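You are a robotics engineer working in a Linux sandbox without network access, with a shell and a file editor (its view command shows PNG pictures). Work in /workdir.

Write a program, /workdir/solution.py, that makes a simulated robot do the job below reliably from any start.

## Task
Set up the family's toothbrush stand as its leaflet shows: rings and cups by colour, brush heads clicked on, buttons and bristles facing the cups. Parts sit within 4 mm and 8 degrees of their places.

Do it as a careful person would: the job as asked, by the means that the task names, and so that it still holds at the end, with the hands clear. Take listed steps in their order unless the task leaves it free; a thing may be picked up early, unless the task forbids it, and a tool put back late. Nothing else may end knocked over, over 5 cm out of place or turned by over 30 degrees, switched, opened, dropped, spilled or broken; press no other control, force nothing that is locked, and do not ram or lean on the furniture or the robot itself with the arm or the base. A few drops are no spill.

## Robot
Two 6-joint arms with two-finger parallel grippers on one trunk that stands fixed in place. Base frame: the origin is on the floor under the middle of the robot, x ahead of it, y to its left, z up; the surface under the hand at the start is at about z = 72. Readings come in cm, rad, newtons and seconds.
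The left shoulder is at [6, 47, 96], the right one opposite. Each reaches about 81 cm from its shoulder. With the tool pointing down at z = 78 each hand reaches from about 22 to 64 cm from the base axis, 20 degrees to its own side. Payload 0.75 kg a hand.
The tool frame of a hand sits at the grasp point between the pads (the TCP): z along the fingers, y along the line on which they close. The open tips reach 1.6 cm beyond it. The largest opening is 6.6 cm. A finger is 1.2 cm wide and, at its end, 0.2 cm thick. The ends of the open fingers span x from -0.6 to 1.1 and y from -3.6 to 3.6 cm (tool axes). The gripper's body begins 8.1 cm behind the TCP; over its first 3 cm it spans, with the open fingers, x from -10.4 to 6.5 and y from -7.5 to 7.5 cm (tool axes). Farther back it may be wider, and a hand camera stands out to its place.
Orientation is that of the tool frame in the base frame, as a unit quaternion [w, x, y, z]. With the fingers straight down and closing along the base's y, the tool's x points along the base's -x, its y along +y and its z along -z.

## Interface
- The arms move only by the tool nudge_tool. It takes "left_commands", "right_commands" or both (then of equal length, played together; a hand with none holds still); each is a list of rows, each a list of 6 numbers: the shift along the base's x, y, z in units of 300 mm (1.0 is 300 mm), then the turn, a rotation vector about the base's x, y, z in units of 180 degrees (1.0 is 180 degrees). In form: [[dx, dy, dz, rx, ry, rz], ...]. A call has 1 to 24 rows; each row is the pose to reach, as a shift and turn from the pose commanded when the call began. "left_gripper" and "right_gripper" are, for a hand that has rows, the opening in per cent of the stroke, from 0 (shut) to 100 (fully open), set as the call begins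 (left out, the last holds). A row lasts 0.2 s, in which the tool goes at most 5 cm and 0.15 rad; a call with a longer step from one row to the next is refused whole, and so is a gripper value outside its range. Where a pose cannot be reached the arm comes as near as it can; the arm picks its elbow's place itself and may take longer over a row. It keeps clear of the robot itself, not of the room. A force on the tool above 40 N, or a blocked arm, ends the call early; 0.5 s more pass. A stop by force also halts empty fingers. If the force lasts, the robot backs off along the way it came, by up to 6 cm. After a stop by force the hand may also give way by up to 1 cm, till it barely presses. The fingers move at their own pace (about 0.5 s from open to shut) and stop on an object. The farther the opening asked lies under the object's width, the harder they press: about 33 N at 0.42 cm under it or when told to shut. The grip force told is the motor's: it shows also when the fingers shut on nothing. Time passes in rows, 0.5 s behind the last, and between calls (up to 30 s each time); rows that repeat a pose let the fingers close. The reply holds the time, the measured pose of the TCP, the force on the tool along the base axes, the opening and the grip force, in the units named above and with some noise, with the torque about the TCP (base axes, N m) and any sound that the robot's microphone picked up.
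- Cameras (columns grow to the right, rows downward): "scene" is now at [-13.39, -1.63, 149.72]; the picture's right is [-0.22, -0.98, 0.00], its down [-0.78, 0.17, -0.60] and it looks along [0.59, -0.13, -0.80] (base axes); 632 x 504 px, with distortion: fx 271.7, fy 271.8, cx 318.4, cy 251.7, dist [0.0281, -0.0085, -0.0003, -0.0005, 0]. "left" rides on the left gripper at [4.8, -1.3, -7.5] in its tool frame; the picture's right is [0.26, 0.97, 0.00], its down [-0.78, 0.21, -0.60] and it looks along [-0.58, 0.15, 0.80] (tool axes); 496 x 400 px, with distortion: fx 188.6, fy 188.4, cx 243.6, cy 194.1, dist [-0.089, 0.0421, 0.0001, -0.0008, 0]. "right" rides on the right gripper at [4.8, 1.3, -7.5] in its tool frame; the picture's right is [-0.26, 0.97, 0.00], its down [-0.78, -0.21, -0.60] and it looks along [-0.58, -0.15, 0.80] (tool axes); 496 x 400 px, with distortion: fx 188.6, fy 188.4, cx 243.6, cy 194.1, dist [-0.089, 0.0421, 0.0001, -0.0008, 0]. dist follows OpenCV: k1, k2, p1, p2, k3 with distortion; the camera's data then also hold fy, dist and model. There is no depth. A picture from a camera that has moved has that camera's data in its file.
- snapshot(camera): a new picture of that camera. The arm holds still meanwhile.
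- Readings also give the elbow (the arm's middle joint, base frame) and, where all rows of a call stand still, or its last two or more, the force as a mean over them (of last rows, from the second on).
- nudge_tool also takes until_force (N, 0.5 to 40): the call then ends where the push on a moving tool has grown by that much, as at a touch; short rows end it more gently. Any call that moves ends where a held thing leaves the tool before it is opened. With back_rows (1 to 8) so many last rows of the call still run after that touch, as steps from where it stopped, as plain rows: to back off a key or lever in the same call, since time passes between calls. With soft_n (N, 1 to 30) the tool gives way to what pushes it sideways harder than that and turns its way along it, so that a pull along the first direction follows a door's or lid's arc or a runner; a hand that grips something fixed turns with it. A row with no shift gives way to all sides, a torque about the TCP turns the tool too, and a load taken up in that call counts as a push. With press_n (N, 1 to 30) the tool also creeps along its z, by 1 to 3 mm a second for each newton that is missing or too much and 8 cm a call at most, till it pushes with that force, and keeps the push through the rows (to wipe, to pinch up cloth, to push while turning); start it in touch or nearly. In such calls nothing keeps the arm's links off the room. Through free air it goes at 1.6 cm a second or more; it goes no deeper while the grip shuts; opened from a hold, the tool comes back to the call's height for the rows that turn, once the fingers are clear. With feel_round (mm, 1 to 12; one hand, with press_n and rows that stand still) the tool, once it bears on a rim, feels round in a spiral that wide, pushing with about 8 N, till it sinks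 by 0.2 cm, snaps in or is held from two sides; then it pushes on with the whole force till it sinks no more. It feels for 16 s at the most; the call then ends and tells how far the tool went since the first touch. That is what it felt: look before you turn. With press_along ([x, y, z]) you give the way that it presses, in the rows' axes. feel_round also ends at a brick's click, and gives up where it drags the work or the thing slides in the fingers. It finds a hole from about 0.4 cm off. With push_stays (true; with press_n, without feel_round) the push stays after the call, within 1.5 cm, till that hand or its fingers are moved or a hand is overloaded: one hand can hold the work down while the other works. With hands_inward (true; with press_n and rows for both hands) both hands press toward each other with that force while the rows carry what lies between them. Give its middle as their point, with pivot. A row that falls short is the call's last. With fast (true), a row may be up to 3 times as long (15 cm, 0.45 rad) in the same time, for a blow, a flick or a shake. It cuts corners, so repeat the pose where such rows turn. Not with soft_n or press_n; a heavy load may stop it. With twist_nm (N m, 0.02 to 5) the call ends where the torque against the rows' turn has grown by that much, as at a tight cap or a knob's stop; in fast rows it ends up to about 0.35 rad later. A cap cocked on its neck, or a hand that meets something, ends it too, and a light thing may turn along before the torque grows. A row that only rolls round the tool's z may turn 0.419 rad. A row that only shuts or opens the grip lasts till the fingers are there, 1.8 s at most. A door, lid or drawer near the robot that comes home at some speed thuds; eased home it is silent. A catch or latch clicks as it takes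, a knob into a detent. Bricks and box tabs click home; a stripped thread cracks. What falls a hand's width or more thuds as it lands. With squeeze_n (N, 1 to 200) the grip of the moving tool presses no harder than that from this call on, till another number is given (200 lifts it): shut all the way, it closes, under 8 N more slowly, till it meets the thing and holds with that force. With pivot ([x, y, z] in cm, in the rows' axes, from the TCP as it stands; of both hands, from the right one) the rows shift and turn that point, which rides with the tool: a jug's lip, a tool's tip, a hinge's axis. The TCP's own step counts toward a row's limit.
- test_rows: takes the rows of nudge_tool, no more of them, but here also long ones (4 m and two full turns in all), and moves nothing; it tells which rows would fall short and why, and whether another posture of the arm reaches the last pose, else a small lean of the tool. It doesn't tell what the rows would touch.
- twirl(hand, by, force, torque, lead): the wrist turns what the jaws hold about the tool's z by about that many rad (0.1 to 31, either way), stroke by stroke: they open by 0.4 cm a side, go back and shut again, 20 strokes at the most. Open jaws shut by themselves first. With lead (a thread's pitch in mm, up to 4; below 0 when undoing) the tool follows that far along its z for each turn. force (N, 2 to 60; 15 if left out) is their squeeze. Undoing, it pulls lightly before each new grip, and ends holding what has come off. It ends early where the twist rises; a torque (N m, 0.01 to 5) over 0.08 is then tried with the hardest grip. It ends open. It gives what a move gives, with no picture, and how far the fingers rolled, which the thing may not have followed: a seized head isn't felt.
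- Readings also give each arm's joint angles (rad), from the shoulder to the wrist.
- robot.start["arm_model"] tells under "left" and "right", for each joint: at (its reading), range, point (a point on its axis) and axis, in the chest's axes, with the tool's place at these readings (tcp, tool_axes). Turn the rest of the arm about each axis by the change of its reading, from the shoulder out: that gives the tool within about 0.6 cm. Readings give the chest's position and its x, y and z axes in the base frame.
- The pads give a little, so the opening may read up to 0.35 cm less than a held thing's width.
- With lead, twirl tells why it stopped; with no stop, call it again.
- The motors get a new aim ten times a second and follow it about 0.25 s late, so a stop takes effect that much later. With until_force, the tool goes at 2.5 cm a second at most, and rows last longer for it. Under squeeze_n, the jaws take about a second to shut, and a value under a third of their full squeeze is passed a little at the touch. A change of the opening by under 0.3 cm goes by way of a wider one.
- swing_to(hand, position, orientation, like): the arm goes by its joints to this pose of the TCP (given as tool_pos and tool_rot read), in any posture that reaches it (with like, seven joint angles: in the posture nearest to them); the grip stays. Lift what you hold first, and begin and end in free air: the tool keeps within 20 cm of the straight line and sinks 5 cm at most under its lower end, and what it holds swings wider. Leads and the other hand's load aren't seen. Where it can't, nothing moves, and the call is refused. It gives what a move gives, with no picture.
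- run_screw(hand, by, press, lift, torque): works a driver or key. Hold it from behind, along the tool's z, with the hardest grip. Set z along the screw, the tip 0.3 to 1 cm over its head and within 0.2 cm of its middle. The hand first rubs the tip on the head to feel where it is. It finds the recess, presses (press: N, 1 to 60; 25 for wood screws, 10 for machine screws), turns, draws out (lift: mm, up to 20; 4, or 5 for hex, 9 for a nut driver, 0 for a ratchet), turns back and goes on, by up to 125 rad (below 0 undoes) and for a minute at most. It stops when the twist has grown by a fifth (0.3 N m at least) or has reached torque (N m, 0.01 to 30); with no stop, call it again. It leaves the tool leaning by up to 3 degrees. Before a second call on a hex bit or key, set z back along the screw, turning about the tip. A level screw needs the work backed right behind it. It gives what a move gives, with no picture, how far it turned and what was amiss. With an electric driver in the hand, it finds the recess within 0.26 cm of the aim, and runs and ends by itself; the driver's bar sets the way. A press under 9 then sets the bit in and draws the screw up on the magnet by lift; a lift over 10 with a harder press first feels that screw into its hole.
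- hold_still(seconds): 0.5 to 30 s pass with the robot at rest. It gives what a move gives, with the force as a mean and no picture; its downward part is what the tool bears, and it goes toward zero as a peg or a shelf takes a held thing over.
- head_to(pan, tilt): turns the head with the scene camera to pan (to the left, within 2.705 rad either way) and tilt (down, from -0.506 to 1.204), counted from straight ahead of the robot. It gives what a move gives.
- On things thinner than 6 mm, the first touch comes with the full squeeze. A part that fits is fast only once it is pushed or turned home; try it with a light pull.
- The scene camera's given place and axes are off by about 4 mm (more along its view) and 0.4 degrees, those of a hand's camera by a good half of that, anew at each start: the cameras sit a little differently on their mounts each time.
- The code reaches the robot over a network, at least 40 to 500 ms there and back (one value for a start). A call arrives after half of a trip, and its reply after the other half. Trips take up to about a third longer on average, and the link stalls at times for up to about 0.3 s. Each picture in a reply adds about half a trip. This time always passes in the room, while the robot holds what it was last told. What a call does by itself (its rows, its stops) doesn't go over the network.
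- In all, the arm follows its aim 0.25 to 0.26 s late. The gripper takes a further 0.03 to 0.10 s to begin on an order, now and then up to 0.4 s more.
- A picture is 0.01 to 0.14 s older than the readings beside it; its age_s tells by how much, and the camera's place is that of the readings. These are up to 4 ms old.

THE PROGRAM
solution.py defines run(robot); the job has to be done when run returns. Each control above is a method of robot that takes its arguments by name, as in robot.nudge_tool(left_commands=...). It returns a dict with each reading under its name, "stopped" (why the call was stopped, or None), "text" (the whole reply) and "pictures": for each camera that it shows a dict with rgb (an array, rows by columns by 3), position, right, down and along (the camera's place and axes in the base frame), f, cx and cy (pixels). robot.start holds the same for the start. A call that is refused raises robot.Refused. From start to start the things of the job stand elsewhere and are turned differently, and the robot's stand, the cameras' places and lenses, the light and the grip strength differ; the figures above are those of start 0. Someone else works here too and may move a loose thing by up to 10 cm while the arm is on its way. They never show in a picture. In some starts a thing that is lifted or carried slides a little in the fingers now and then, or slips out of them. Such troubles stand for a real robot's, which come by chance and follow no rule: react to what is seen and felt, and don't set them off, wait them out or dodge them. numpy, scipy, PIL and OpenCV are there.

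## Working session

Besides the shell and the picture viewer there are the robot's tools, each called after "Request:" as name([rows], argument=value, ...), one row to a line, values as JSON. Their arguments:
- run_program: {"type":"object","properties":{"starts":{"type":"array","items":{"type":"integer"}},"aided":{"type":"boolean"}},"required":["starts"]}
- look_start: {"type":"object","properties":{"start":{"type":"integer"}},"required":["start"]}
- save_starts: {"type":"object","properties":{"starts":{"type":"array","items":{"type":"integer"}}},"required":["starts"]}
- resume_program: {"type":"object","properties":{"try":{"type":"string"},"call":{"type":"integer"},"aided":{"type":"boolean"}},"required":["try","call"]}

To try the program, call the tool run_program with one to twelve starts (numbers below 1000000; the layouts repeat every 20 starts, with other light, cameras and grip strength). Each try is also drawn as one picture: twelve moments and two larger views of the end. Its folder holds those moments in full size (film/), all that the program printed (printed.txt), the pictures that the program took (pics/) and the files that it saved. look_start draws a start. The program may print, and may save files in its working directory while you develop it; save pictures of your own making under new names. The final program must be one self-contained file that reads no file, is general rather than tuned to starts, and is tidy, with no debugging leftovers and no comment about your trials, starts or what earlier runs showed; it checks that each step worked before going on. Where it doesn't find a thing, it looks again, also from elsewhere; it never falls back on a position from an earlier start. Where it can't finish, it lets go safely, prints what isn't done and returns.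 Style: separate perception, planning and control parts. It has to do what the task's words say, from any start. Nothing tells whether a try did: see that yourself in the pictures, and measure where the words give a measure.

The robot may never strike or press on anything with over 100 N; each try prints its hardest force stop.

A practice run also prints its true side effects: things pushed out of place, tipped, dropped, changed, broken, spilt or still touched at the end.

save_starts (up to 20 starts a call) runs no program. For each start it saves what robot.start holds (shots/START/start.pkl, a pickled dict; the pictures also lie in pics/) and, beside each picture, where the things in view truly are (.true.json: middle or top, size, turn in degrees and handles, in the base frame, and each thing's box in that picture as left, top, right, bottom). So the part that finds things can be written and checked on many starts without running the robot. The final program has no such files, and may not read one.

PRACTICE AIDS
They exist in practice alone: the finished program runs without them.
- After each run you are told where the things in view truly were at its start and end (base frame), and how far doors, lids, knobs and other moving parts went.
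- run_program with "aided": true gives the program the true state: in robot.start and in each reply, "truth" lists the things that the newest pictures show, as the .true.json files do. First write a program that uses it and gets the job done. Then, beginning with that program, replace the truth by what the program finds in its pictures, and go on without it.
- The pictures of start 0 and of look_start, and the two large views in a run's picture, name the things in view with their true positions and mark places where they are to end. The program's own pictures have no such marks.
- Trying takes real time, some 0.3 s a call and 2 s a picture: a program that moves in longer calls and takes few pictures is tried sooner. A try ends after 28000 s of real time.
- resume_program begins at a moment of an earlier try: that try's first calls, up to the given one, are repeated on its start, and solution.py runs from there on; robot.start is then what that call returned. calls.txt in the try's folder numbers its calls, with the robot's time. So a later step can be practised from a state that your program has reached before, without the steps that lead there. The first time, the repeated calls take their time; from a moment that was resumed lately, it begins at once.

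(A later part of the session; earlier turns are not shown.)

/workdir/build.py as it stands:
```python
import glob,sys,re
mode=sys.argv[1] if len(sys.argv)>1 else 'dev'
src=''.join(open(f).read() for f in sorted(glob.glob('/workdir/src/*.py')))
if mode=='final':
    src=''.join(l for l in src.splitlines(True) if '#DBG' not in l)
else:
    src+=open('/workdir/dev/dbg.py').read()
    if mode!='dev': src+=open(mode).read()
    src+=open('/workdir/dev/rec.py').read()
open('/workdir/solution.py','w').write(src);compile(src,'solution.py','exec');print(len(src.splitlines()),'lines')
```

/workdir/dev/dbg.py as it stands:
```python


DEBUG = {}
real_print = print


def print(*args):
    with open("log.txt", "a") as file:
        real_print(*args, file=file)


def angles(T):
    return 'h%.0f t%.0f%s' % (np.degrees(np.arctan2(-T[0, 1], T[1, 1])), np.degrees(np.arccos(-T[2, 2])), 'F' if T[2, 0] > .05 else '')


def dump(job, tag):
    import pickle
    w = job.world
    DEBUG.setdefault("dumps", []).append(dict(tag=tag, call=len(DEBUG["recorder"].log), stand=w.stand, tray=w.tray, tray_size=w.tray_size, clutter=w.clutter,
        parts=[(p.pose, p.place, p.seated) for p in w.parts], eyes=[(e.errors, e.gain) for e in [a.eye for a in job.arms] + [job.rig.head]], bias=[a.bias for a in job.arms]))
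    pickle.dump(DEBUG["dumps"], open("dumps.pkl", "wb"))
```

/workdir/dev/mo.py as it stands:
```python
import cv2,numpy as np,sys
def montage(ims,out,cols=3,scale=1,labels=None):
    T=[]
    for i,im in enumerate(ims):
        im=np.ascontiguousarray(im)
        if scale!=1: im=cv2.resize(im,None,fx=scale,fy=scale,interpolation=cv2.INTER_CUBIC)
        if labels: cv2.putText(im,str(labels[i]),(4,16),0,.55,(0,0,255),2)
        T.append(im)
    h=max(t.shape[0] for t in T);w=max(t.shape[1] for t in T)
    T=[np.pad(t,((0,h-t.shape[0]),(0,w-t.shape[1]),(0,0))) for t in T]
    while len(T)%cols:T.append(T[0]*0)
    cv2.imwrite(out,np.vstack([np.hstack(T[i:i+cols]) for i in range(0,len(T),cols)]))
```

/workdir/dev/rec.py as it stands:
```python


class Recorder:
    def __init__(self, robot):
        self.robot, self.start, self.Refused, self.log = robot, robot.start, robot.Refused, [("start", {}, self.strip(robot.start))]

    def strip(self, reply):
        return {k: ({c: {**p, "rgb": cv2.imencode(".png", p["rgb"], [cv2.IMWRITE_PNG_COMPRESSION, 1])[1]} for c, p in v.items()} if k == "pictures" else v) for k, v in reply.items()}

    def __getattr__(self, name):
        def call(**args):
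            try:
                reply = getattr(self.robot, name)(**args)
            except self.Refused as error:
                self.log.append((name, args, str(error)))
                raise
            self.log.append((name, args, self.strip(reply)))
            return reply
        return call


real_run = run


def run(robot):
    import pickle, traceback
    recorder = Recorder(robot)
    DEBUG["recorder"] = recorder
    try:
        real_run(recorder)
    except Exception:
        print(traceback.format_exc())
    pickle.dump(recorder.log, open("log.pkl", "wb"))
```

```bash
cd /workdir; cat src/f_plan.py; cat dev/lib.py
```

```text
# ======================================================================================
# Planning
# ======================================================================================

# heights: where on its axis a part is held, best first.  bites: how far along the fingers that point lies.
# spare: how much wider than the part the fingers open.  depth: how far it goes into or onto its place.
Grip = namedtuple("Grip", "heights bites spare squeeze depth symmetry")
GRIPS = {HANDLE: Grip((6.0, 4.5, 10.2), (0.3, 0.9), 2.4, 200, 2.0, 360),
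         RING: Grip((0.9, 0.5), (1.1,), 1.8, 200, 2.65, 10),
         HEAD: Grip((1.6, 2.6), (0.5, 1.15), 2.4, 200, 1.75, 360),
         TUBE: Grip((4.5, 3.4), (0.3, 0.9), 2.6, 18, 2.0, 180),
         CUP: Grip((6.3, 4.5), (0.3,), 1.2, 18, 0.6, 10)}
LIFT = 3.4
Access = namedtuple("Access", "cost grasp away opening")
Transfer = namedtuple("Transfer", "cost arm part goal pick place final")


def width_at(shape, grasp):
    """How wide a part is between the fingers of a grasp."""
    depth, width, _ = shape.section_at(apply(grasp, (0.3, 0, 0.6))[2])
    return 2 * np.hypot(depth * grasp[0, 1], width * grasp[1, 1])


@cache
def grasps_of(shape):
    """Tool poses in a part's frame, what each costs, and its kind: grasps that the part's symmetry makes alike."""
    grip, poses, costs, kinds = GRIPS[shape], [], [], {}
    options = itertools.product(enumerate(grip.heights), enumerate(grip.bites), (0, 15, 25, 35, 42, 50, 58, 66, 75, 90, 105, 120),
                                (0, 180), range(0, 360, 10))
    for (high, height), (deep, bite), tilt, roll, heading in options:
        poses.append(make_pose(UP * height, hand_turn(rad(heading), rad(tilt), rad(roll))) @ make_pose((-0.3, 0, -bite)))
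        costs.append(high + 1.5 * deep + ((tilt - 38) / 22) ** 2 + roll / 90)
        kinds.setdefault((height, bite, tilt, roll, heading % grip.symmetry), []).append(len(poses) - 1)
    return np.array(poses), np.array(costs), np.array(list(kinds.values()))


def arm_balls(chain, q):
    _, points, _ = chain.frames(q)
    centres = np.vstack([np.linspace(chain.shoulder, points[2], 6), np.linspace(points[2], points[4], 8)[1:]])
    return np.c_[centres, np.full(len(centres), 4.0)]


class Space:
    """What one arm has to keep clear of, as balls."""

    def __init__(self, world, arm, other=None, without=()):
        self.world, self.arm, self.chain = world, arm, arm.chain
        points = np.vstack([part.cloud for part in world.known(arm.part, *without)] + [world.clutter])
        self.balls = np.c_[points, np.full(len(points), 0.45)]
        if other:
            self.avoid(np.vstack([Hand(other.tool, other.opening).balls(), arm_balls(other.chain, other.joints)]))

    def avoid(self, balls):
        self.balls = np.vstack([self.balls, balls + [0, 0, 0, 1.5]])

    def apart_from(self, pose, shape):
        """The same space without the top of the handle that a ring or a head at this pose sits on."""
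        space = copy.copy(self)
        if shape in (RING, HEAD):
            space.balls = self.balls[np.linalg.norm((self.balls[:, :3] - pose[:3, 3]) / [1.6, 1.6, 3.2], axis=1) > 1]
        return space

    def headroom(self, hand):
        """The room under the hand; the fingertips may come much nearer to the ground than the rest."""
        above = hand.corners[:, 2] - self.world.ground(hand.corners, 0.3)
        return np.where(apply(hand.back, hand.corners)[:, 2] > 0, 6 * above - 0.3, above - 0.3).min()

    def gap(self, q, opening, load=None, target=None):
        """The room round the arm, up to 2 cm.  load: a shape and its pose in the hand.  target: points between the fingers."""
        hand = Hand(self.chain.forward(q), opening)
        gaps = [2.0, self.headroom(hand)]
        local = apply(hand.back, self.balls[:, :3])
        near = (np.abs(local - [-3, 0, -7.2]) - [9.5, 7.5, 8.8]).max(axis=1) < self.balls[:, 3] + 2
        if near.any():
            gaps.append((hand.distance(self.balls[near, :3]) - self.balls[near, 3]).min())
        if target is not None:
            gaps.append((hand.distance(target).min() - 0.15) * 4)
        if load and min(gaps) > 0:
            shape, pose = load[0], hand.tool @ load[1]
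            near = np.linalg.norm(self.balls[:, :3] - apply(pose, shape.middle), axis=1) < shape.extent + self.balls[:, 3] + 2
            if near.any():
                gaps.append((shape.distance(apply(inverse(pose), self.balls[near, :3])) - self.balls[near, 3]).min())
            cloud = apply(pose, shape.cloud)
            gaps.append((cloud[:, 2] - self.world.ground(cloud, 1.0)).min() - 0.3)
        links = arm_balls(self.chain, q)[6:]
        high = self.balls[self.balls[:, 2] + self.balls[:, 3] > links[:, 2].min() - 6]
        if len(high) and min(gaps) > 0:
            gaps.append((cdist(links[:, :3], high[:, :3]) - links[:, 3:] - high[:, 3]).min())
        return min(gaps)

    def line_gap(self, tool, shift, opening, target=None):
        """The least room on a straight way from a tool pose."""
        least = 2.0
        for share in np.linspace(1, 0, int(np.linalg.norm(shift) / 1.2) + 2)[:-1]:
            q = self.chain.solve(shifted(tool, shift * share))
            least = min(least, self.gap(q, opening, target=target) if self.chain.strain(q) < np.inf else -1)
            if least < 0:
                break
        return least

    def access(self, shape, pose, grasp):
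        """How the hand gets to a grasp on a part at pose, or away from it; None if it can't."""
        tool, target, width = pose @ grasp, apply(pose, shape.cloud), width_at(shape, grasp)
        q, best = self.chain.solve(tool), None
        opening = min(STROKE, width + GRIPS[shape].spare)
        if self.gap(q, width + 1.0) > self.gap(q, opening) + 0.15 < 0.9:
            opening = min(opening, width + 1.0)
        room = self.gap(q, opening, target=target)
        if room > 0:
            room = min(room, self.line_gap(tool, UP * LIFT, width))
        back = -tool[:3, 2]
        for extra, way in ((0, back), (0.2, UP), (0.3, unit(back * [1, 1, 0] + UP * 0.3))) if room > 0 else ():
            away = way * (3.5 + 1.1 * shape.radius)
            least = min(room, self.line_gap(tool, away, opening, target))
            if least > 0 and self.gap(self.chain.solve(shifted(tool, away)), opening, target=target) > 0.5:
                cost = extra + 3 * max(1 - least, 0) ** 2
                best = best if best and best.cost <= cost else Access(cost, grasp, away, opening)
                if least == room:
                    break
        return best

    def raised(self, q, level):
        """The joint angles with the tool lifted to a level, and drawn in as far as that needs."""
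        tool = self.chain.forward(q)
        inward = unit((self.chain.shoulder - tool[:3, 3]) * [1, 1, 0])
        tries = self.chain.solve(np.array([shifted(tool, UP * max(level - tool[2, 3], 0) + inward * d) for d in range(0, 16, 2)]))
        good = tries[self.chain.strain(tries) < np.inf]
        return good[0] if len(good) else q

    def route(self, goal, opening, load=None):
        """Joint waypoints to the goal, over as low a way as is clear; None if none is found."""
        start, chain = self.arm.joints, self.chain
        ends = np.array([chain.forward(q)[:3, 3] for q in (start, goal)])
        leeway = np.minimum([self.gap(q, opening, load) for q in (start, goal)], 0.5) - 0.15

        @cache
        def clear(a, b):
            count = int((np.abs(np.subtract(a, b)) * [60, 60, 45, 20, 22, 12]).sum() / 1.5) + 2
            for q in np.random.default_rng(0).permutation(np.linspace(a, b, count)):
                apart = np.linalg.norm(ends - chain.forward(q)[:3, 3], axis=1)
                if self.gap(q, opening, load) < min(1.2, (leeway + 0.2 * apart).min()):
                    return False
            return True

        def ways():
            yield []
            levels = ends[:, 2].min() + np.array([3, 6, 9, 12, 15, 19, 24])
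            for level in levels:
                yield [self.raised(start, level), self.raised(goal, level)]
            chance = np.random.default_rng(1)
            for _ in range(150):
                first, last = (self.raised(q, chance.choice(levels)) for q in (start, goal))
                middle = self.raised((first + last) / 2 + chance.normal(size=6) * 0.2, chance.choice(levels))
                if chain.strain(middle) < np.inf:
                    yield [first, middle, last]

        for way in ways():
            corners = [tuple(q) for q in [start] + way + [goal]]
            if all(clear(a, b) for a, b in zip(corners, corners[1:])):
                return [np.array(b) for a, b in zip(corners, corners[1:]) if np.abs(np.subtract(a, b)).max() > 1e-3] or [goal]
        return None


class Site:
    """The grasps that one arm has on a part at one pose, worked out as they are asked for."""

    def __init__(self, space, shape, pose):
        self.space, self.shape, self.pose, self.known = space.apart_from(pose, shape), shape, pose, {}
        self.grasps, costs, self.kinds = grasps_of(shape)
        tools, chain = pose @ self.grasps, space.chain
        strain = np.maximum(*(chain.strain(chain.solve(shifted(tools, UP * z))) for z in (0, LIFT + 1.5)))
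        slant = np.abs(tools[:, 2, 1])
        self.costs = np.where((slant < 0.4) & (tools[:, 2, 2] < -0.05), strain + costs / 2 + 30 * slant ** 2, np.inf)
        self.bounds = self.costs[self.kinds].min(axis=1)

    def best(self, kind):
            best = None
            for i in sorted(self.kinds[kind], key=lambda i: self.costs[i]):
                if self.costs[i] >= (best.cost - 0.1 if best else np.inf):
                    break
                access = self.space.access(self.shape, self.pose, self.grasps[i])
                if access and (not best or access.cost + self.costs[i] < best.cost):
                    best = access._replace(cost=access.cost + self.costs[i])
            self.known[kind] = best
        return self.known[kind]


class Planner:
    """Plans how to take one part nearer to its place."""

    def __init__(self, world, arms, part):
        self.world, self.part, self.shape = world, part, part.shape
        self.spaces = [Space(world, arm, without=[part]) for arm in arms]
        self.here = self.sites(part.pose)

    def sites(self, pose):
        return [Site(space, self.shape, pose) for space in self.spaces]

    def link(self, starts, ends, final=False):
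        """The cheapest transfer by one arm between two poses, or None."""
        best = None
        options = [(bound, i, kind) for i in range(len(starts))
                   for kind, bound in enumerate(starts[i].bounds + ends[i].bounds) if bound < np.inf]
        for bound, i, kind in sorted(options):
            if best and bound > best.cost - 0.2:
                break
            pick = starts[i].best(kind)
            place = pick and ends[i].best(kind)
            if place and (not best or pick.cost + place.cost < best.cost):
                best = Transfer(pick.cost + place.cost, starts[i].space.arm, self.part, ends[i].pose, pick, place, final)
        return best

    def spots(self, toward, room, count=10):
        """Free places on the tray, roomy ones on the way to a point first."""
        world, half = self.world, self.world.tray_size
        grid = apply(world.tray, [(x, y, 0) for x in np.arange(-half[0], half[0]) for y in np.arange(-half[1], half[1])])
        grid = grid[(world.inside_tray(grid) > room + 0.8) & ~np.isfinite(STAND.top(apply(inverse(world.stand), grid), room + 1.5))]
        free = cdist(grid[:, :2], self.spaces[0].balls[:, :2]).min(axis=1) - room
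        cost = 0.1 * np.linalg.norm(grid - toward, axis=1) + 0.04 * np.linalg.norm(grid - self.part.middle, axis=1) - np.minimum(free, 4.5)
        cost[free < 1.0] = np.inf
        for _ in range(count):
            if len(cost) and cost.min() < np.inf:
                spot = grid[cost.argmin()]
                cost[np.linalg.norm(grid - spot, axis=1) < 4] = np.inf
                yield spot

    def standing(self, goal):
        """Poses in which the part may be stood on the tray, turned as nearly as at its goal as can be."""
        spots = list(self.spots(goal[:3, 3], self.shape.radius))
        for yaw in sorted(range(-180, 180, 40), key=abs) if GRIPS[self.shape].symmetry > 10 else [0]:
            for spot in spots[:10 if abs(yaw) < 30 else 4]:
                yield upright(spot, yaw_of(goal) + rad(yaw))

    def direct(self, goal):
        return self.link(self.here, self.sites(goal), final=True)

    def staged(self, goal):
        """A transfer to a pose on the tray from which the goal is easier to reach."""
        there, best, fallback, found = self.sites(goal), None, None, 0
        for pose in self.standing(goal):
            sites = self.sites(pose)
            first = self.link(self.here, sites)
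            second = first and self.link(sites, there)
            fallback = fallback or first
            if second:
                found += 1
                best = min(best or first._replace(cost=np.inf), first._replace(cost=first.cost + second.cost), key=lambda t: t.cost)
                if found == 3:
                    break
        return best or fallback and fallback._replace(cost=fallback.cost + 30)


def plan_watch(space, focus, azimuth, points, screens):
    """Joint angles from which an arm's camera sees the points, about square to a view from that azimuth; best first."""
    seat, options = space.arm.eye.seat, []
    for turn, distance, elevation in itertools.product(range(-150, 151, 10), (14, 17, 21, 26, 33), (15, 27, 40)):
        heading = azimuth + rad(turn) + np.pi
        eye = focus + distance * (rotation(UP * heading) @ [-np.cos(rad(elevation)), 0, np.sin(rad(elevation))])
        axes = hand_turn(heading, rad(76 - elevation))
        cost = distance / 6 + 4 * (1 - abs(np.sin(rad(turn)))) + ((elevation - 25) / 20) ** 2
        options.append((cost, make_pose(eye - axes @ seat[:3, 3], axes), eye))
    joints = space.chain.solve(np.array([tool for _, tool, _ in options]))
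    costs = space.chain.strain(joints) / 3 + [cost for cost, _, _ in options]
    good = []
    for i in np.argsort(costs)[:np.isfinite(costs).sum()]:
        if len(good) < 15 and space.gap(joints[i], STROKE) > 1.0:
            hidden = np.any([screen.hides(points, options[i][2]) for screen in screens], axis=0)
            good.append((costs[i] + 6 * hidden.mean(), i))
    return [joints[i] for _, i in sorted(good)]
import glob,pickle,sys,time
sys.path.insert(0,'/workdir/dev')
for _f in sorted(glob.glob('/workdir/src/*.py')): exec(compile(open(_f).read(),_f,'exec'))
from mo import montage
DEBUG={}
np.set_printoptions(precision=3,suppress=True,linewidth=170)
def setup(st):
    chest=make_pose(st['chest position'],np.array(st['chest axes']).T)
    chains={s:Chain(st['arm_model'][s],chest) for s in SIDES}
    eyes={s:Eye(st['pictures'][s],chains[s],chains[s].forward(np.array(st['arm_model'][s]['at'])[Chain.JOINTS])) for s in SIDES}
    eyes['scene']=Eye(st['pictures']['scene'])
    return chains,eyes
def old_views(path,eyes=None):
    L=pickle.load(open(path+'/log.pkl','rb'));V=[]
    for k,s,p,R,r in L:
        if k=='start':
            st=r;last=r;off=p
            if eyes is None: chains,eyes=setup(st)
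        if k=='go':last=r
        if k=='snap':
            v=View(r['pictures'][s],eyes[s],None if s=='scene' else np.array(last[s+'_joint angles'])[Chain.JOINTS],last.get(s+'_opening'));v.side=s;V.append(v)
    for s in SIDES:
        W=[v for v in V if v.side==s]
        m=np.percentile([v.rgb.max(2) for v in W],70,axis=0)<85
        for v in W:v.blocked=m
    return st,off,eyes,V
def ortho(v,c,w,h,ppc=60,normal=None):
    """picture resampled on the vertical plane through c facing the camera; returns BGR with cm ticks"""
    c=np.array(c,float);d=v.position-c;d[2]=0;d=unit(d) if normal is None else np.array(normal,float);s=np.cross(UP,d)
    xs=(np.arange(int(w*ppc))-w*ppc/2)/ppc;zs=-(np.arange(int(h*ppc))-h*ppc/2)/ppc
    P=c+xs[None,:,None]*s+zs[:,None,None]*UP
    uv=v.project(P).astype(np.float32);im=cv2.remap(v.rgb[...,::-1].copy(),uv[...,0],uv[...,1],cv2.INTER_CUBIC)
    for z in np.arange(np.ceil((c[2]-h/2)*2),(c[2]+h/2)*2)/2:
        y=int(round((c[2]+h/2-z)*ppc));cv2.line(im,(0,y),(12,y),(0,0,255))
        if z==int(z):cv2.putText(im,'%d'%z,(14,y+4),0,.4,(0,0,255))
    for x in np.arange(-int(w),int(w)+1)/2:
        u=int(round((x+w/2)*ppc));cv2.line(im,(u,im.shape[0]-(16 if x==0 else 8)),(u,im.shape[0]),(0,0,255))
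    return im
def plan(v,c,w,h,ppc=30):
    c=np.array(c,float);ys=-(np.arange(int(w*ppc))-w*ppc/2)/ppc;xs=-(np.arange(int(h*ppc))-h*ppc/2)/ppc
    P=c+ys[None,:,None]*np.array([0,1,0])+xs[:,None,None]*np.array([1,0,0])
    uv=v.project(P).astype(np.float32);im=cv2.remap(v.rgb[...,::-1].copy(),uv[...,0],uv[...,1],cv2.INTER_CUBIC)
    k=1 if w<20 else 2 if w<50 else 5
    for x in np.arange(np.ceil((c[0]-h/2)/k),(c[0]+h/2)/k)*k:
        y=int(round((c[0]+h/2-x)*ppc));cv2.line(im,(0,y),(12,y),(0,0,255));cv2.putText(im,'%d'%x,(14,y+4),0,.4,(0,0,255))
    for x in np.arange(np.ceil((c[1]-w/2)/k),(c[1]+w/2)/k)*k:
        u=int(round((c[1]+w/2-x)*ppc));cv2.line(im,(u,0),(u,10),(0,0,255));cv2.putText(im,'%d'%x,(u-6,22),0,.4,(0,0,255))
    return im
import json
def truth(n):
    f=glob.glob(f'/workdir/shots/{n%20}/pics/*scene*.true.json')[0]
    return json.load(open(f))['things']
def shape_of(name):
    return HANDLE if 'handle' in name else RING if 'ring' in name else CUP if 'cup' in name else TUBE if 'tube' in name else HEAD
def true_pose(t):
    s=shape_of(t['name']);return upright(np.array(t['centre'])-s.middle,rad(t['yaw']-90))
def overlay(v,items,centre=None,half=None,size=300,margin=1.25):
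    """items: (shape,pose); crop around the first"""
    pts=[]
    for s,p in items:
        P,_=s.edges(apply(inverse(p),v.position));pts.append(v.project(apply(p,P)))
    if centre is None:
        q=np.clip(pts[0],0,[v.rgb.shape[1],v.rgb.shape[0]]);centre=(q.min(0)+q.max(0))/2;half=max(10,(q.max(0)-q.min(0)).max()/2*margin)
    k=size/2/half
    M=np.array([[k,0,size/2-k*centre[0]],[0,k,size/2-k*centre[1]]])
    im=cv2.warpAffine(v.rgb[...,::-1].copy(),M,(size,size),flags=cv2.INTER_CUBIC)
    for j,P in enumerate(pts):
        for u in P@M[:,:2].T+M[:,2]:
            if np.abs(u).max()<5000: cv2.circle(im,tuple(np.rint(u*16).astype(int)),12,[(0,0,255),(0,255,0),(255,0,255)][j%3],-1,cv2.LINE_AA,4)
    return im
def plot(series,out,W=1500,H=170):
    ims=[]
    for name,ys in series:
        im=np.full((H,W,3),255,np.uint8);lo=min(y.min() for y in ys);hi=max(y.max() for y in ys)
        for y,c in zip(ys,[(0,0,255),(255,0,0),(0,160,0),(0,0,0)]):
            P=np.c_[np.linspace(5,W-5,len(y)),H-5-(y-lo)/(hi-lo)*(H-10)].astype(np.int32);cv2.polylines(im,[P],False,c,1,cv2.LINE_AA)
            for p in P:cv2.circle(im,tuple(p),2,c,-1)
        cv2.putText(im,'%s %.1f..%.1f'%(name,lo,hi),(5,15),0,.5,(0,0,0));im[-1]=0;ims.append(im)
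    cv2.imwrite(out,np.vstack(ims))
def load(path):
    L=pickle.load(open(path+'/log.pkl','rb'))
    for name,args,r in L:
        if isinstance(r,dict):
            for p in r.get('pictures',{}).values():p['rgb']=cv2.imdecode(p['rgb'],1)
    return L
def new_views(path,upto=None):
    L=load(path);st=L[0][2];chains,eyes=setup(st);V=[];last=st
    for name,args,r in L[1:upto]:
        if not isinstance(r,dict):continue
        if name=='snapshot':
            s=args['camera']
            v=View(r['pictures'][s],eyes[s],None if s=='scene' else np.array(last[s+'_joint angles'])[Chain.JOINTS],last.get(s+'_opening'));v.side=s;V.append(v)
        else:last=r
    return st,eyes,V
def calibrated(path,upto=None):
    L=load(path);st=L[0][2];arms={s:Arm(s,st) for s in SIDES};head=Eye(st['pictures']['scene']);V=[]
    for name,args,r in L[1:upto]:
        if not isinstance(r,dict):continue
        if name=='snapshot':
            s=args['camera'];p=r['pictures'][s]
            v=View(p,head) if s=='scene' else View(p,arms[s].eye,arms[s].reading,arms[s].opening);v.side=s;V.append(v)
        else:
            for a in arms.values():a.read(r)
    import os
    eyes=[arms['left'].eye,arms['right'].eye,head]
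    if os.path.exists(path+'/cal.npy'):
        e=np.load(path+'/cal.npy')
        for eye,x in zip(eyes,np.split(e,[15,30])):eye.correct(x)
        for v in V:v.update()
    else:
        c=Calibration(eyes)
        for v in V[:19]:c.add(v)
        c.solve();np.save(path+'/cal.npy',np.concatenate([e.errors for e in eyes]))
        for v in V:v.update()
    return st,arms,V
def compare(w,n):
    out=[]
    for t in truth(n):
        c=np.array(t['centre']);sh=shape_of(t['name'])
        P=[p for p in w.known() if p.shape is sh and (p.colour=='pale' or p.colour in t['name'])]
        if not P:out.append('%s MISSING'%t['name']);continue
        def mid(p):
            q=p.cloud;return (q.min(0)+q.max(0))/2 if sh is HEAD else p.middle
        p=min(P,key=lambda p:np.linalg.norm(mid(p)-c));e=(mid(p)-c)*10
        yaw=np.degrees(wrap(yaw_of(p.pose)-rad(t['yaw']-90)))
        if sh is TUBE:yaw=(yaw+90)%180-90
        out.append('%s%s(%.0f %.0f %.0f%s%s)'%(sh.kind[:2],p.colour[0].upper() if p.colour!='pale' else '',*e,' y%.0f'%yaw if sh in(HANDLE,HEAD,TUBE) else '',' L%.0f'%np.degrees(lean_of(p.pose)) if lean_of(p.pose)>.05 else ''))
    return ' '.join(out)
def top_map(w,k=6):
    im=np.full((70*k,115*k,3),255,np.uint8);f=lambda P:np.c_[(56-P[:,1])*k,(85-P[:,0])*k].astype(int)
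    cv2.polylines(im,[f(apply(w.tray,np.array([[1,1,0],[1,-1,0],[-1,-1,0],[-1,1,0]])*np.r_[w.tray_size,0]))],True,(0,0,0))
    C=w.clutter[np.argsort(w.clutter[:,2])]
    for u,z in zip(f(C),C[:,2]):cv2.circle(im,tuple(u),2,tuple(map(int,cv2.applyColorMap(np.uint8([[np.clip((z-72)*11,0,255)]]),cv2.COLORMAP_JET)[0,0])),-1)
    for u in f(apply(w.stand,STAND.creases[0])):im[u[1],u[0]]=0
    for p in w.known():
        for u in f(p.cloud):cv2.circle(im,tuple(u),1,dict(blue=(255,0,0),pink=(200,100,255),green=(0,170,0),yellow=(0,200,220),orange=(0,120,255),pale=(120,120,120))[p.colour],-1)
    return im
```

```bash
cd /workdir; python3 build.py dev
```

```text
1813 lines
```

Request:
run_program(starts=[0,1,2,7], aided=true)

```text
start 0: the program ran to its end; ended at 164 s after 78 calls; force stops 0; side effects: none; picture: runs/012_start0/film.png
truly, at the start (base frame, cm): toothbrush handle middle [57.5, 22.0, 80.1], turned -65.0 degrees; blue name ring middle [27.2, -0.8, 73.0], turned -31.0 degrees; blue rinsing cup middle [42.8, -25.4, 76.8], turned -102.0 degrees; toothbrush handle middle [57.5, -20.5, 80.1], turned -130.0 degrees; pink name ring middle [25.7, 8.6, 72.4], turned 111.0 degrees; pink rinsing cup middle [29.2, 19.7, 76.8], turned -80.0 degrees; toothbrush handle middle [52.0, 27.2, 80.1], turned -105.0 degrees; green name ring middle [26.7, -6.8, 72.4], turned 157.0 degrees; green rinsing cup middle [38.7, 24.5, 76.8], turned 154.0 degrees; toothbrush handle middle [52.0, -25.2, 80.1], turned -35.0 degrees; yellow name ring middle [33.9, 3.0, 73.3], turned 28.0 degrees; yellow rinsing cup middle [32.3, -13.6, 76.8], turned 99.0 degrees; orange toothpaste tube middle [39.5, -17.1, 79.2], turned -4.0 degrees; brush head middle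 [38.3, 11.6, 76.7], turned -120.0 degrees; brush head middle [38.3, 4.4, 76.7], turned -70.0 degrees; brush head middle [38.4, -2.7, 76.7], turned -40.0 degrees
truly, at the end (base frame, cm): toothbrush handle middle [57.0, 6.2, 80.7], turned -92.0 degrees; blue name ring middle [27.2, -0.8, 73.0], turned -31.0 degrees; blue rinsing cup middle [42.8, -25.4, 76.8], turned -102.0 degrees; toothbrush handle middle [57.5, -20.5, 80.1], turned -130.0 degrees; pink name ring middle [25.7, 8.6, 72.4], turned 111.0 degrees; pink rinsing cup middle [29.2, 19.7, 76.8], turned -80.0 degrees; toothbrush handle middle [52.0, 27.2, 80.1], turned -105.0 degrees; green name ring middle [26.7, -6.8, 72.4], turned 157.0 degrees; green rinsing cup middle [38.7, 24.5, 76.8], turned 154.0 degrees; toothbrush handle middle [52.0, -25.2, 80.1], turned -35.0 degrees; yellow name ring middle [33.9, 3.0, 73.3], turned 29.0 degrees; yellow rinsing cup middle [32.3, -13.6, 76.8], turned 99.0 degrees; orange toothpaste tube middle [39.5, -17.1, 79.2], turned -4.0 degrees; brush head middle [38.3, 11.6, 76.7], turned -120.0 degrees; brush head middle [38.3, 4.4, 76.7], turned -70.0 degrees; brush head middle [38.4, -2.7, 76.7], turned -40.0 degrees

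start 1: the program ran to its end; ended at 202 s after 103 calls; force stops 0; side effects: none; picture: runs/012_start1/film.png
truly, at the start (base frame, cm): toothbrush handle middle [57.5, 22.0, 80.1], turned -65.0 degrees; blue name ring middle [34.4, -4.9, 73.3], turned -125.0 degrees; blue rinsing cup middle [42.5, -23.5, 76.8], turned -90.0 degrees; toothbrush handle middle [57.5, -20.5, 80.1], turned -130.0 degrees; pink name ring middle [29.7, 8.5, 73.3], turned -126.0 degrees; pink rinsing cup middle [30.4, 22.8, 76.8], turned -71.0 degrees; toothbrush handle middle [52.0, 27.2, 80.1], turned -105.0 degrees; green name ring middle [28.8, -9.5, 73.3], turned -170.0 degrees; green rinsing cup middle [44.9, 25.0, 76.8], turned -26.0 degrees; toothbrush handle middle [52.0, -25.2, 80.1], turned -35.0 degrees; yellow name ring middle [34.0, 3.2, 73.3], turned -37.0 degrees; yellow rinsing cup middle [31.3, -20.0, 76.8], turned 98.0 degrees; orange toothpaste tube middle [47.9, -33.9, 78.3], turned 92.0 degrees; brush head middle [38.3, 11.6, 76.7], turned -120.0 degrees; brush head middle [38.3, 4.4, 76.7], turned -70.0 degrees; brush head middle [38.4, -2.7, 76.7], turned -40.0 degrees
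truly, at the end (base frame, cm): toothbrush handle middle [57.1, 6.2, 80.7], turned -90.0 degrees; blue name ring middle [34.4, -4.9, 73.3], turned -125.0 degrees; blue rinsing cup middle [42.5, -23.5, 76.8], turned -90.0 degrees; toothbrush handle middle [57.1, -4.2, 80.7], turned -84.0 degrees; pink name ring middle [29.7, 8.5, 73.3], turned -126.0 degrees; pink rinsing cup middle [30.4, 22.8, 76.8], turned -71.0 degrees; toothbrush handle middle [52.0, 27.2, 80.1], turned -105.0 degrees; green name ring middle [28.8, -9.5, 73.3], turned -169.0 degrees; green rinsing cup middle [44.9, 25.0, 76.8], turned -26.0 degrees; toothbrush handle middle [52.0, -25.2, 80.1], turned -35.0 degrees; yellow name ring middle [34.0, 3.2, 73.3], turned -37.0 degrees; yellow rinsing cup middle [31.3, -20.0, 76.8], turned 99.0 degrees; orange toothpaste tube middle [47.9, -33.9, 78.3], turned 92.0 degrees; brush head middle [38.3, 11.6, 76.7], turned -120.0 degrees; brush head middle [38.3, 4.4, 76.7], turned -70.0 degrees; brush head middle [38.4, -2.7, 76.7], turned -40.0 degrees

start 2: the program ran to its end; ended at 208 s after 104 calls; force stops 0; side effects: none; picture: runs/012_start2/film.png
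truly, at the start (base frame, cm): toothbrush handle middle [57.5, 22.0, 80.1], turned -65.0 degrees; blue name ring middle [30.5, -2.2, 73.3], turned -15.0 degrees; blue rinsing cup middle [40.8, -26.4, 76.8], turned 163.0 degrees; toothbrush handle middle [57.5, -20.5, 80.1], turned -130.0 degrees; pink name ring middle [31.5, 10.0, 73.3], turned -90.0 degrees; pink rinsing cup middle [31.9, 16.9, 76.8], turned 151.0 degrees; toothbrush handle middle [52.0, 27.2, 80.1], turned -105.0 degrees; green name ring middle [29.8, -7.9, 73.3], turned -168.0 degrees; green rinsing cup middle [40.8, 26.9, 76.8], turned 76.0 degrees; toothbrush handle middle [52.0, -25.2, 80.1], turned -35.0 degrees; yellow name ring middle [34.2, 4.3, 73.3], turned -62.0 degrees; yellow rinsing cup middle [31.3, -14.9, 76.8], turned -95.0 degrees; orange toothpaste tube middle [39.4, -41.3, 78.3], turned -81.0 degrees; brush head middle [38.3, 11.6, 76.7], turned -120.0 degrees; brush head middle [38.3, 4.4, 76.7], turned -70.0 degrees; brush head middle [38.4, -2.7, 76.7], turned -40.0 degrees
truly, at the end (base frame, cm): toothbrush handle middle [57.2, 6.2, 80.7], turned -90.0 degrees; blue name ring middle [30.5, -2.2, 73.3], turned -15.0 degrees; blue rinsing cup middle [40.8, -26.4, 76.8], turned 163.0 degrees; toothbrush handle middle [54.9, -5.4, 81.5], turned -87.0 degrees; pink name ring middle [31.5, 10.0, 73.3], turned -90.0 degrees; pink rinsing cup middle [31.9, 16.9, 76.8], turned 151.0 degrees; toothbrush handle middle [52.0, 27.2, 80.1], turned -105.0 degrees; green name ring middle [29.8, -7.9, 73.3], turned -168.0 degrees; green rinsing cup middle [40.8, 26.9, 76.8], turned 76.0 degrees; toothbrush handle middle [52.0, -25.2, 80.1], turned -35.0 degrees; yellow name ring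 middle [34.2, 4.3, 73.3], turned -62.0 degrees; yellow rinsing cup middle [31.3, -14.9, 76.8], turned -95.0 degrees; orange toothpaste tube middle [39.4, -41.3, 78.3], turned -81.0 degrees; brush head middle [38.3, 11.6, 76.7], turned -120.0 degrees; brush head middle [38.3, 4.4, 76.7], turned -70.0 degrees; brush head middle [38.4, -2.7, 76.7], turned -40.0 degrees

start 7: the program ran to its end; ended at 90 s after 42 calls; force stops 0; side effects: none; picture: runs/012_start7/film.png
truly, at the start (base frame, cm): toothbrush handle middle [62.5, 27.0, 80.1], turned -65.0 degrees; blue name ring middle [31.4, 5.3, 72.4], turned -58.0 degrees; blue rinsing cup middle [50.5, -20.2, 76.8], turned 174.0 degrees; toothbrush handle middle [62.5, -15.5, 80.1], turned -130.0 degrees; pink name ring middle [39.1, 13.4, 73.3], turned 39.0 degrees; pink rinsing cup middle [37.5, 23.5, 76.8], turned -90.0 degrees; toothbrush handle middle [57.0, 32.2, 80.1], turned -105.0 degrees; green name ring middle [30.9, -7.6, 72.4], turned -65.0 degrees; green rinsing cup middle [45.8, 25.1, 76.8], turned -163.0 degrees; toothbrush handle middle [57.0, -20.2, 80.1], turned -35.0 degrees; yellow name ring middle [36.5, 9.0, 73.3], turned -90.0 degrees; yellow rinsing cup middle [33.4, -17.8, 76.8], turned 90.0 degrees; orange toothpaste tube middle [41.8, -20.8, 79.2], turned 135.0 degrees; brush head middle [43.3, 16.6, 76.7], turned -120.0 degrees; brush head middle [43.3, 9.4, 76.7], turned -70.0 degrees; brush head middle [43.4, 2.3, 76.7], turned -40.0 degrees
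truly, at the end (base frame, cm): toothbrush handle middle [62.5, 27.0, 80.1], turned -65.0 degrees; blue name ring middle [31.4, 5.3, 72.4], turned -58.0 degrees; blue rinsing cup middle [50.5, -20.2, 76.8], turned 174.0 degrees; toothbrush handle middle [62.5, -15.5, 80.1], turned -130.0 degrees; pink name ring middle [39.1, 13.4, 73.3], turned 39.0 degrees; pink rinsing cup middle [37.5, 23.5, 76.8], turned -90.0 degrees; toothbrush handle middle [57.0, 32.2, 80.1], turned -105.0 degrees; green name ring middle [30.9, -7.6, 72.4], turned -65.0 degrees; green rinsing cup middle [45.8, 25.1, 76.8], turned -163.0 degrees; toothbrush handle middle [57.0, -20.2, 80.1], turned -35.0 degrees; yellow name ring middle [36.5, 9.0, 73.3], turned -90.0 degrees; yellow rinsing cup middle [33.4, -17.8, 76.8], turned 90.0 degrees; orange toothpaste tube middle [41.8, -20.8, 79.2], turned 135.0 degrees; brush head middle [43.3, 16.6, 76.7], turned -120.0 degrees; brush head middle [43.3, 9.4, 76.7], turned -70.0 degrees; brush head middle [43.4, 2.3, 76.7], turned -40.0 degrees
```

```bash
cd /workdir; for s in 0 1 2 7; do echo "=== $s"; grep -v cand runs/012_start$s/log.txt | cut -c1-220; done
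```

```text
=== 0
stand 0.3639534 0.4313968997464346
handle 1 left final 3.3 h14 t35 h-10 t35 58.8 41
   seen 0.59 mark 0.71 n 189 [-0.1   0.11  0.11] lean 0.8 turn 2.6
   settled [-0.5  0.5 -0.9] 3
   gripped 2.44 2.46 [-0.5  0.5 -0.9]
   held 0.68 n 149 spread 0.06 [-0.01  0.03  0.13] [-0.3 -0.7  0.2] 2.44
   goal fit 0.49 n 621 spread 0.03 [-0.08  0.    0.19] [array([-0., -0.,  0.]), array([-0.02,  0.06,  0.01])]
   held 0.53 n 269 spread 0.03 [ 0.01 -0.01  0.01] [ 0.1  0.4 -0. ] 2.44
   hover aside 0.25 above 2.42 lean 0.2 turn -0.2 133.9 63
   goal fit 0.49 n 631 spread 0.03 [-0.08  0.02  0.17] [array([-0.,  0.,  0.]), array([-0.05,  0.01,  0.05])]
   held 0.54 n 282 spread 0.03 [ 0.02 -0.03  0.11] [ 0.2  0.9 -0.1] 2.44
   hover aside 0.05 above 1.86 lean 1.0 turn -0.2 136.6 66
   settled [ -0.5   0.8 -21.9] 3
   down [ 1.2 -0.1  2.5] [-4.6  4.9 -1.5] 149.9 72
   goal fit 0.47 n 681 spread 0.12 [-0.05  0.01  0.12] [array([ 0., -0.,  0.]), array([-0.03,  0.01,  0.07])]
   seat 0.52 mark 0.86 aside 0.20 above 0.19 lean 0.5 turn -6.5 154.5
handle 2 right final 3.4 h-31 t50 h10 t50 154.5 76
Traceback (most recent call last):
  File "solution.py", line 1810, in run
    real_run(recorder)
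    ~~~~~~~~^^^^^^^^^^
  File "solution.py", line 1759, in run
    Job(robot).do()
    ~~~~~~~~~~~~~^^
  File "solution.py", line 1751, in do
    self.pick(plan)
    ~~~~~~~~~^^^^^^
  File "solution.py", line 1618, in pick
    self.go(arm, arm.chain.solve(shifted(part.pose @ access.grasp, access.away)))
    ~~~~~~~^^^^^^^^^^^^^^^^^^^^^^^^^^^^^^^^^^^^^^^^^^^^^^^^^^^^^^^^^^^^^^^^^^^^^^
  File "solution.py", line 1582, in go
    raise Trouble(f"no way was found for the {arm.side} arm")
<run_path>.Trouble: no way was found for the right arm

=== 1
stand 0.39268595 0.47367026352789604
handle 1 left final 3.1 h14 t35 h-9 t35 52.6 41
   seen 0.59 mark 0.75 n 189 [-0.06  0.15  0.09] lean 1.1 turn 2.3
   settled [-0.7 -0.6 -0.2] 3
   gripped 2.46 2.46 [-0.3 -1.  -0.4]
   held 0.66 n 155 spread 0.05 [ 0.05 -0.06  0.01] [ 0.6 -0.7 -0.4] 2.46
   goal fit 0.50 n 610 spread 0.03 [-0.16  0.07  0.24] [array([-0., -0.,  0.]), array([ 0.07,  0.07, -0.02])]
   held 0.55 n 270 spread 0.03 [-0.01  0.03  0.01] [-0.   0.3  0. ] 2.46
   hover aside 0.09 above 2.38 lean 0.4 turn 0.1 123.9 63
   settled [  0.4   0.  -17.6] 3
   down [1.2 0.3 1.9] [-4.4  4.6 -0.1] 134.0 68
   goal fit 0.43 n 669 spread 0.12 [-0.04  0.05 -0.01] [array([ 0.01,  0.05, -0.08]), array([-0.03, -0.02,  0.08])]
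   seat 0.50 mark 0.78 aside 0.11 above 0.44 lean 0.5 turn -2.5 137.9
handle 2 right final 3.5 h-30 t50 h11 t50 137.9 72
   seen 0.49 mark 0.69 n 157 [-0.11 -0.03  0.09] lean 0.2 turn -3.1
   settled [-0.2 -0.3  1.2] 2
   gripped 2.5 2.54 [-0.1 -0.2  1.1]
   held 0.65 n 122 spread 0.04 [-0.25 -0.05  0.11] [ 0.5 -2.  -0.6] 2.5
   goal fit 0.41 n 634 spread 0.03 [0.06 0.09 0.04] [array([0., 0., 0.]), array([ 0.04, -0.04, -0.09])]
   held 0.52 n 281 spread 0.02 [0.01 0.1  0.06] [-0.2 -0.1  0.3] 2.5
   hover aside 0.05 above 2.81 lean 0.5 turn -0.0 185.3 94
   settled [  0.4  -1.2 -23. ] 3
   down [ 3.3 -0.8  3.2] [-3.9 -2.4  4.2] 197.4 100
   goal fit 0.40 n 734 spread 0.12 [ 0.03 -0.14  0.05] [array([0.02, 0.01, 0.1 ]), array([-0.  , -0.1 , -0.07])]
   seat 0.54 mark 0.77 aside 0.13 above 0.29 lean 1.8 turn 7.7 202.1
handle 0 left final 0.6 h-75 t35 h-59 t35 202.1 104
Traceback (most recent call last):
  File "solution.py", line 1810, in run
    real_run(recorder)
    ~~~~~~~~^^^^^^^^^^
  File "solution.py", line 1759, in run
    Job(robot).do()
    ~~~~~~~~~~~~~^^
  File "solution.py", line 1751, in do
    self.pick(plan)
    ~~~~~~~~~^^^^^^
  File "solution.py", line 1616, in pick
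    self.park(self.rig.other(arm))
    ~~~~~~~~~^^^^^^^^^^^^^^^^^^^^^
  File "solution.py", line 1588, in park
    self.go(arm, arm.stance(*PARKED))
    ~~~~~~~^^^^^^^^^^^^^^^^^^^^^^^^^^
  File "solution.py", line 1582, in go
    raise Trouble(f"no way was found for the {arm.side} arm")
<run_path>.Trouble: no way was found for the right arm

=== 2
stand 0.4185849 0.4799195492501758
handle 1 left final 3.3 h13 t35 h-10 t35 54.8 41
   seen 0.59 mark 0.73 n 189 [-0.04  0.07  0.1 ] lean 0.8 turn 2.7
   settled [-1.4  0.5 -1.9] 3
   gripped 2.47 2.46 [ 0.   0.5 -1.3]
   held 0.66 n 152 spread 0.06 [0.06 0.01 0.08] [ 0.3 -0.4 -0.2] 2.47
   goal fit 0.49 n 620 spread 0.03 [ 0.01  0.14 -0.03] [array([ 0.,  0., -0.]), array([-0.04,  0.03,  0.01])]
   held 0.55 n 270 spread 0.03 [0.01 0.   0.05] [ 0.1  0.7 -0.1] 2.47
   hover aside 0.16 above 2.75 lean 0.7 turn -0.7 128.6 64
   settled [  0.7   0.4 -19.2] 3
   down [ 1.1 -0.9  3.6] [-1.8  0.2  2.9] 140.9 70
   goal fit 0.51 n 679 spread 0.12 [-0.05  0.04  0.08] [array([-0.05, -0.03,  0.07]), array([ 0.02,  0.06, -0.02])]
   seat 0.52 mark 0.85 aside 0.08 above 0.18 lean 0.9 turn -4.4 144.8
handle 2 right final 2.8 h-30 t50 h10 t50 144.8 74
   seen 0.47 mark 0.80 n 162 [ 0.05 -0.05 -0.03] lean 0.2 turn -4.3
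   settled [ 0.3 -0.4  0.5] 0
   gripped 2.46 2.54 [-0.3 -0.9 -0. ]
   held 0.63 n 120 spread 0.04 [-0.04 -0.12  0.12] [ 0.7 -2.3 -0.8] 2.46
   goal fit 0.40 n 659 spread 0.03 [ 0.05 -0.05 -0.  ] [array([ 0., -0., -0.]), array([ 0.04, -0.04,  0.  ])]
   held 0.47 n 251 spread 0.02 [ 0.02  0.01 -0.04] [-0.1  0.1  0.1] 2.46
   hover aside 0.04 above 2.74 lean 0.3 turn 0.1 191.2 95
   settled [  0.   -0.6 -23.1] 3
   down [ 8.   7.5 21.9] [-5.6 -4.3  9.4] 203.6 101
   goal fit 0.40 n 743 spread 0.12 [ 0.08 -0.04  0.01] [array([ 0.03, -0.  ,  0.01]), array([ 0.03, -0.02, -0.  ])]
   seat 0.17 mark 0.37 aside 1.02 above 2.09 lean 1.6 turn 37.5 207.4
handle 0 left final 0.6 h-77 t35 h-60 t35 207.4 105
Traceback (most recent call last):
  File "solution.py", line 1810, in run
    real_run(recorder)
    ~~~~~~~~^^^^^^^^^^
  File "solution.py", line 1759, in run
    Job(robot).do()
    ~~~~~~~~~~~~~^^
  File "solution.py", line 1751, in do
    self.pick(plan)
    ~~~~~~~~~^^^^^^
  File "solution.py", line 1616, in pick
    self.park(self.rig.other(arm))
    ~~~~~~~~~^^^^^^^^^^^^^^^^^^^^^
  File "solution.py", line 1588, in park
    self.go(arm, arm.stance(*PARKED))
    ~~~~~~~^^^^^^^^^^^^^^^^^^^^^^^^^^
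  File "solution.py", line 1582, in go
    raise Trouble(f"no way was found for the {arm.side} arm")
<run_path>.Trouble: no way was found for the right arm

=== 7
stand 0.37467754 0.4555513896588387
handle 1 left final 3.3 h25 t51 h0 t50 55.5 41
Traceback (most recent call last):
  File "solution.py", line 1810, in run
    real_run(recorder)
    ~~~~~~~~^^^^^^^^^^
  File "solution.py", line 1759, in run
    Job(robot).do()
    ~~~~~~~~~~~~~^^
  File "solution.py", line 1751, in do
    self.pick(plan)
    ~~~~~~~~~^^^^^^
  File "solution.py", line 1618, in pick
    self.go(arm, arm.chain.solve(shifted(part.pose @ access.grasp, access.away)))
    ~~~~~~~^^^^^^^^^^^^^^^^^^^^^^^^^^^^^^^^^^^^^^^^^^^^^^^^^^^^^^^^^^^^^^^^^^^^^^
  File "solution.py", line 1582, in go
    raise Trouble(f"no way was found for the {arm.side} arm")
<run_path>.Trouble: no way was found for the left arm
```

View /workdir/runs/012_start2/film.png

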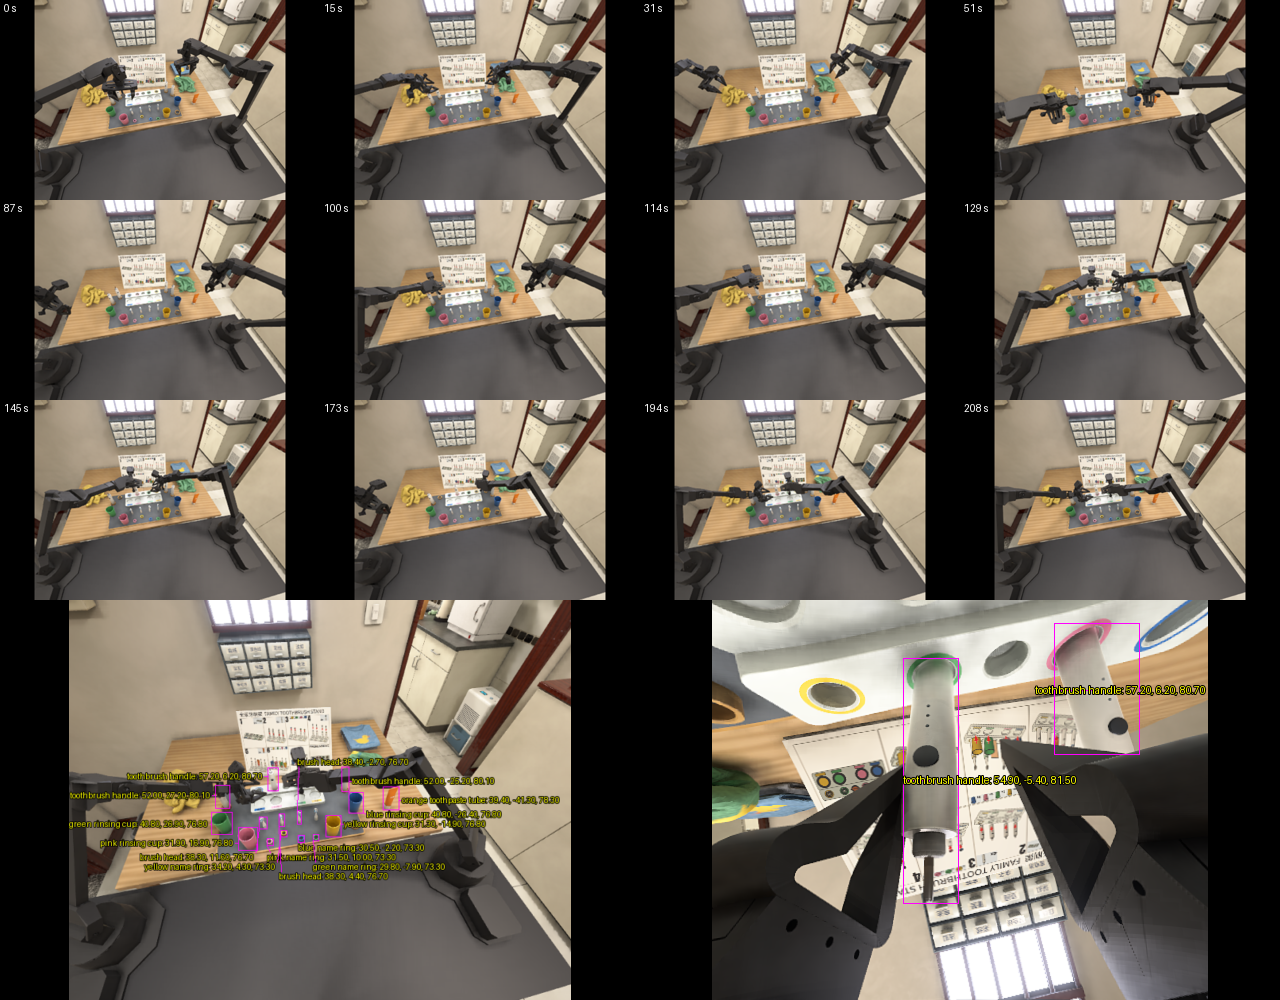

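```bash
cd /workdir; cat runs/012_start2/calls.txt | cut -c1-150 | tail -66; ls runs/012_start2; grep cand runs/012_start2/log.txt | head -40
```

```text
39 55.2 s snapshot
40 55.4 s snapshot
41 87.3 s nudge_tool
42 88.7 s nudge_tool
43 93.5 s nudge_tool
44 95.4 s nudge_tool
45 95.5 s snapshot
46 98.0 s nudge_tool
47 100.0 s nudge_tool
48 101.7 s nudge_tool
49 103.3 s nudge_tool
50 104.9 s nudge_tool
51 106.6 s nudge_tool
52 108.8 s nudge_tool
53 111.4 s nudge_tool
54 111.5 s snapshot
55 113.8 s nudge_tool
56 117.0 s nudge_tool
57 118.6 s nudge_tool
58 120.9 s nudge_tool
59 122.1 s nudge_tool
60 125.3 s nudge_tool
61 128.6 s nudge_tool
62 128.7 s snapshot
63 128.9 s snapshot
64 131.3 s nudge_tool
65 133.0 s nudge_tool
66 134.6 s nudge_tool
67 136.3 s nudge_tool
68 137.9 s nudge_tool
69 140.9 s nudge_tool
70 142.4 s nudge_tool
71 144.8 s nudge_tool
72 144.9 s snapshot
73 145.2 s snapshot
74 148.1 s nudge_tool
75 150.7 s nudge_tool
76 154.0 s nudge_tool
77 155.4 s nudge_tool
78 159.2 s nudge_tool
79 163.5 s nudge_tool
80 163.6 s snapshot
81 166.1 s nudge_tool
82 168.1 s nudge_tool
83 170.4 s nudge_tool
84 173.0 s nudge_tool
85 173.1 s snapshot
86 175.3 s nudge_tool
87 179.2 s nudge_tool
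88 180.8 s nudge_tool
89 183.1 s nudge_tool
90 184.5 s nudge_tool
91 187.9 s nudge_tool
92 191.2 s nudge_tool
93 191.3 s snapshot
94 191.5 s snapshot
95 193.8 s nudge_tool
96 195.4 s nudge_tool
97 197.1 s nudge_tool
98 198.7 s nudge_tool
99 200.3 s nudge_tool
100 203.6 s nudge_tool
101 205.0 s nudge_tool
102 207.4 s nudge_tool
103 207.6 s snapshot
104 207.8 s snapshot
calls.txt
dumps.pkl
film
film.png
log.pkl
log.txt
pics
printed.txt
solution.py
  cand blue cup False 0.47 sup 0.50 mark 0.00 n 1133 [ 40.5 -26.6  73.1]
  cand pink cup False 0.49 sup 0.60 mark 0.00 n 1192 [31.9 16.8 73.3]
  cand green cup False 0.48 sup 0.52 mark 0.00 n 1184 [40.9 26.7 73.3]
  cand yellow cup False 0.50 sup 0.60 mark 0.00 n 1175 [ 31.1 -15.   73.3]
  cand orange tube False 0.49 sup 0.57 mark 0.00 n 772 [ 39.1 -41.4  72.3]
  cand handle False 0.43 sup 0.63 mark 0.84 n 1295 [52.1 26.9 73.2]
  cand handle False 0.42 sup 0.52 mark 0.59 n 1206 [57.5 21.6 73.2]
  cand handle False 0.37 sup 0.55 mark 0.79 n 1255 [ 57.2 -20.7  73.2]
  cand handle False 0.37 sup 0.63 mark 0.82 n 1299 [ 51.7 -25.4  73.1]
  cand head False 0.62 sup 0.63 mark 0.78 n 387 [38.3 -9.6 73.3]
  cand head False 0.61 sup 0.55 mark 0.75 n 382 [38.4 11.3 73.3]
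  cand head False 0.56 sup 0.62 mark 0.68 n 418 [38.3 -2.6 73.2]
  cand head False 0.55 sup 0.65 mark 0.81 n 414 [38.4  4.4 73.3]
  cand blue ring False 0.85 sup 0.74 mark 0.00 n 580 [30.3 -2.3 73.2]
  cand pink ring False 0.61 sup 0.71 mark 0.00 n 552 [31.4  9.9 73.2]
  cand green ring False 0.70 sup 0.66 mark 0.00 n 580 [29.5 -8.  73.3]
  cand yellow ring False 0.71 sup 0.77 mark 0.00 n 583 [34.   4.2 73.3]
```

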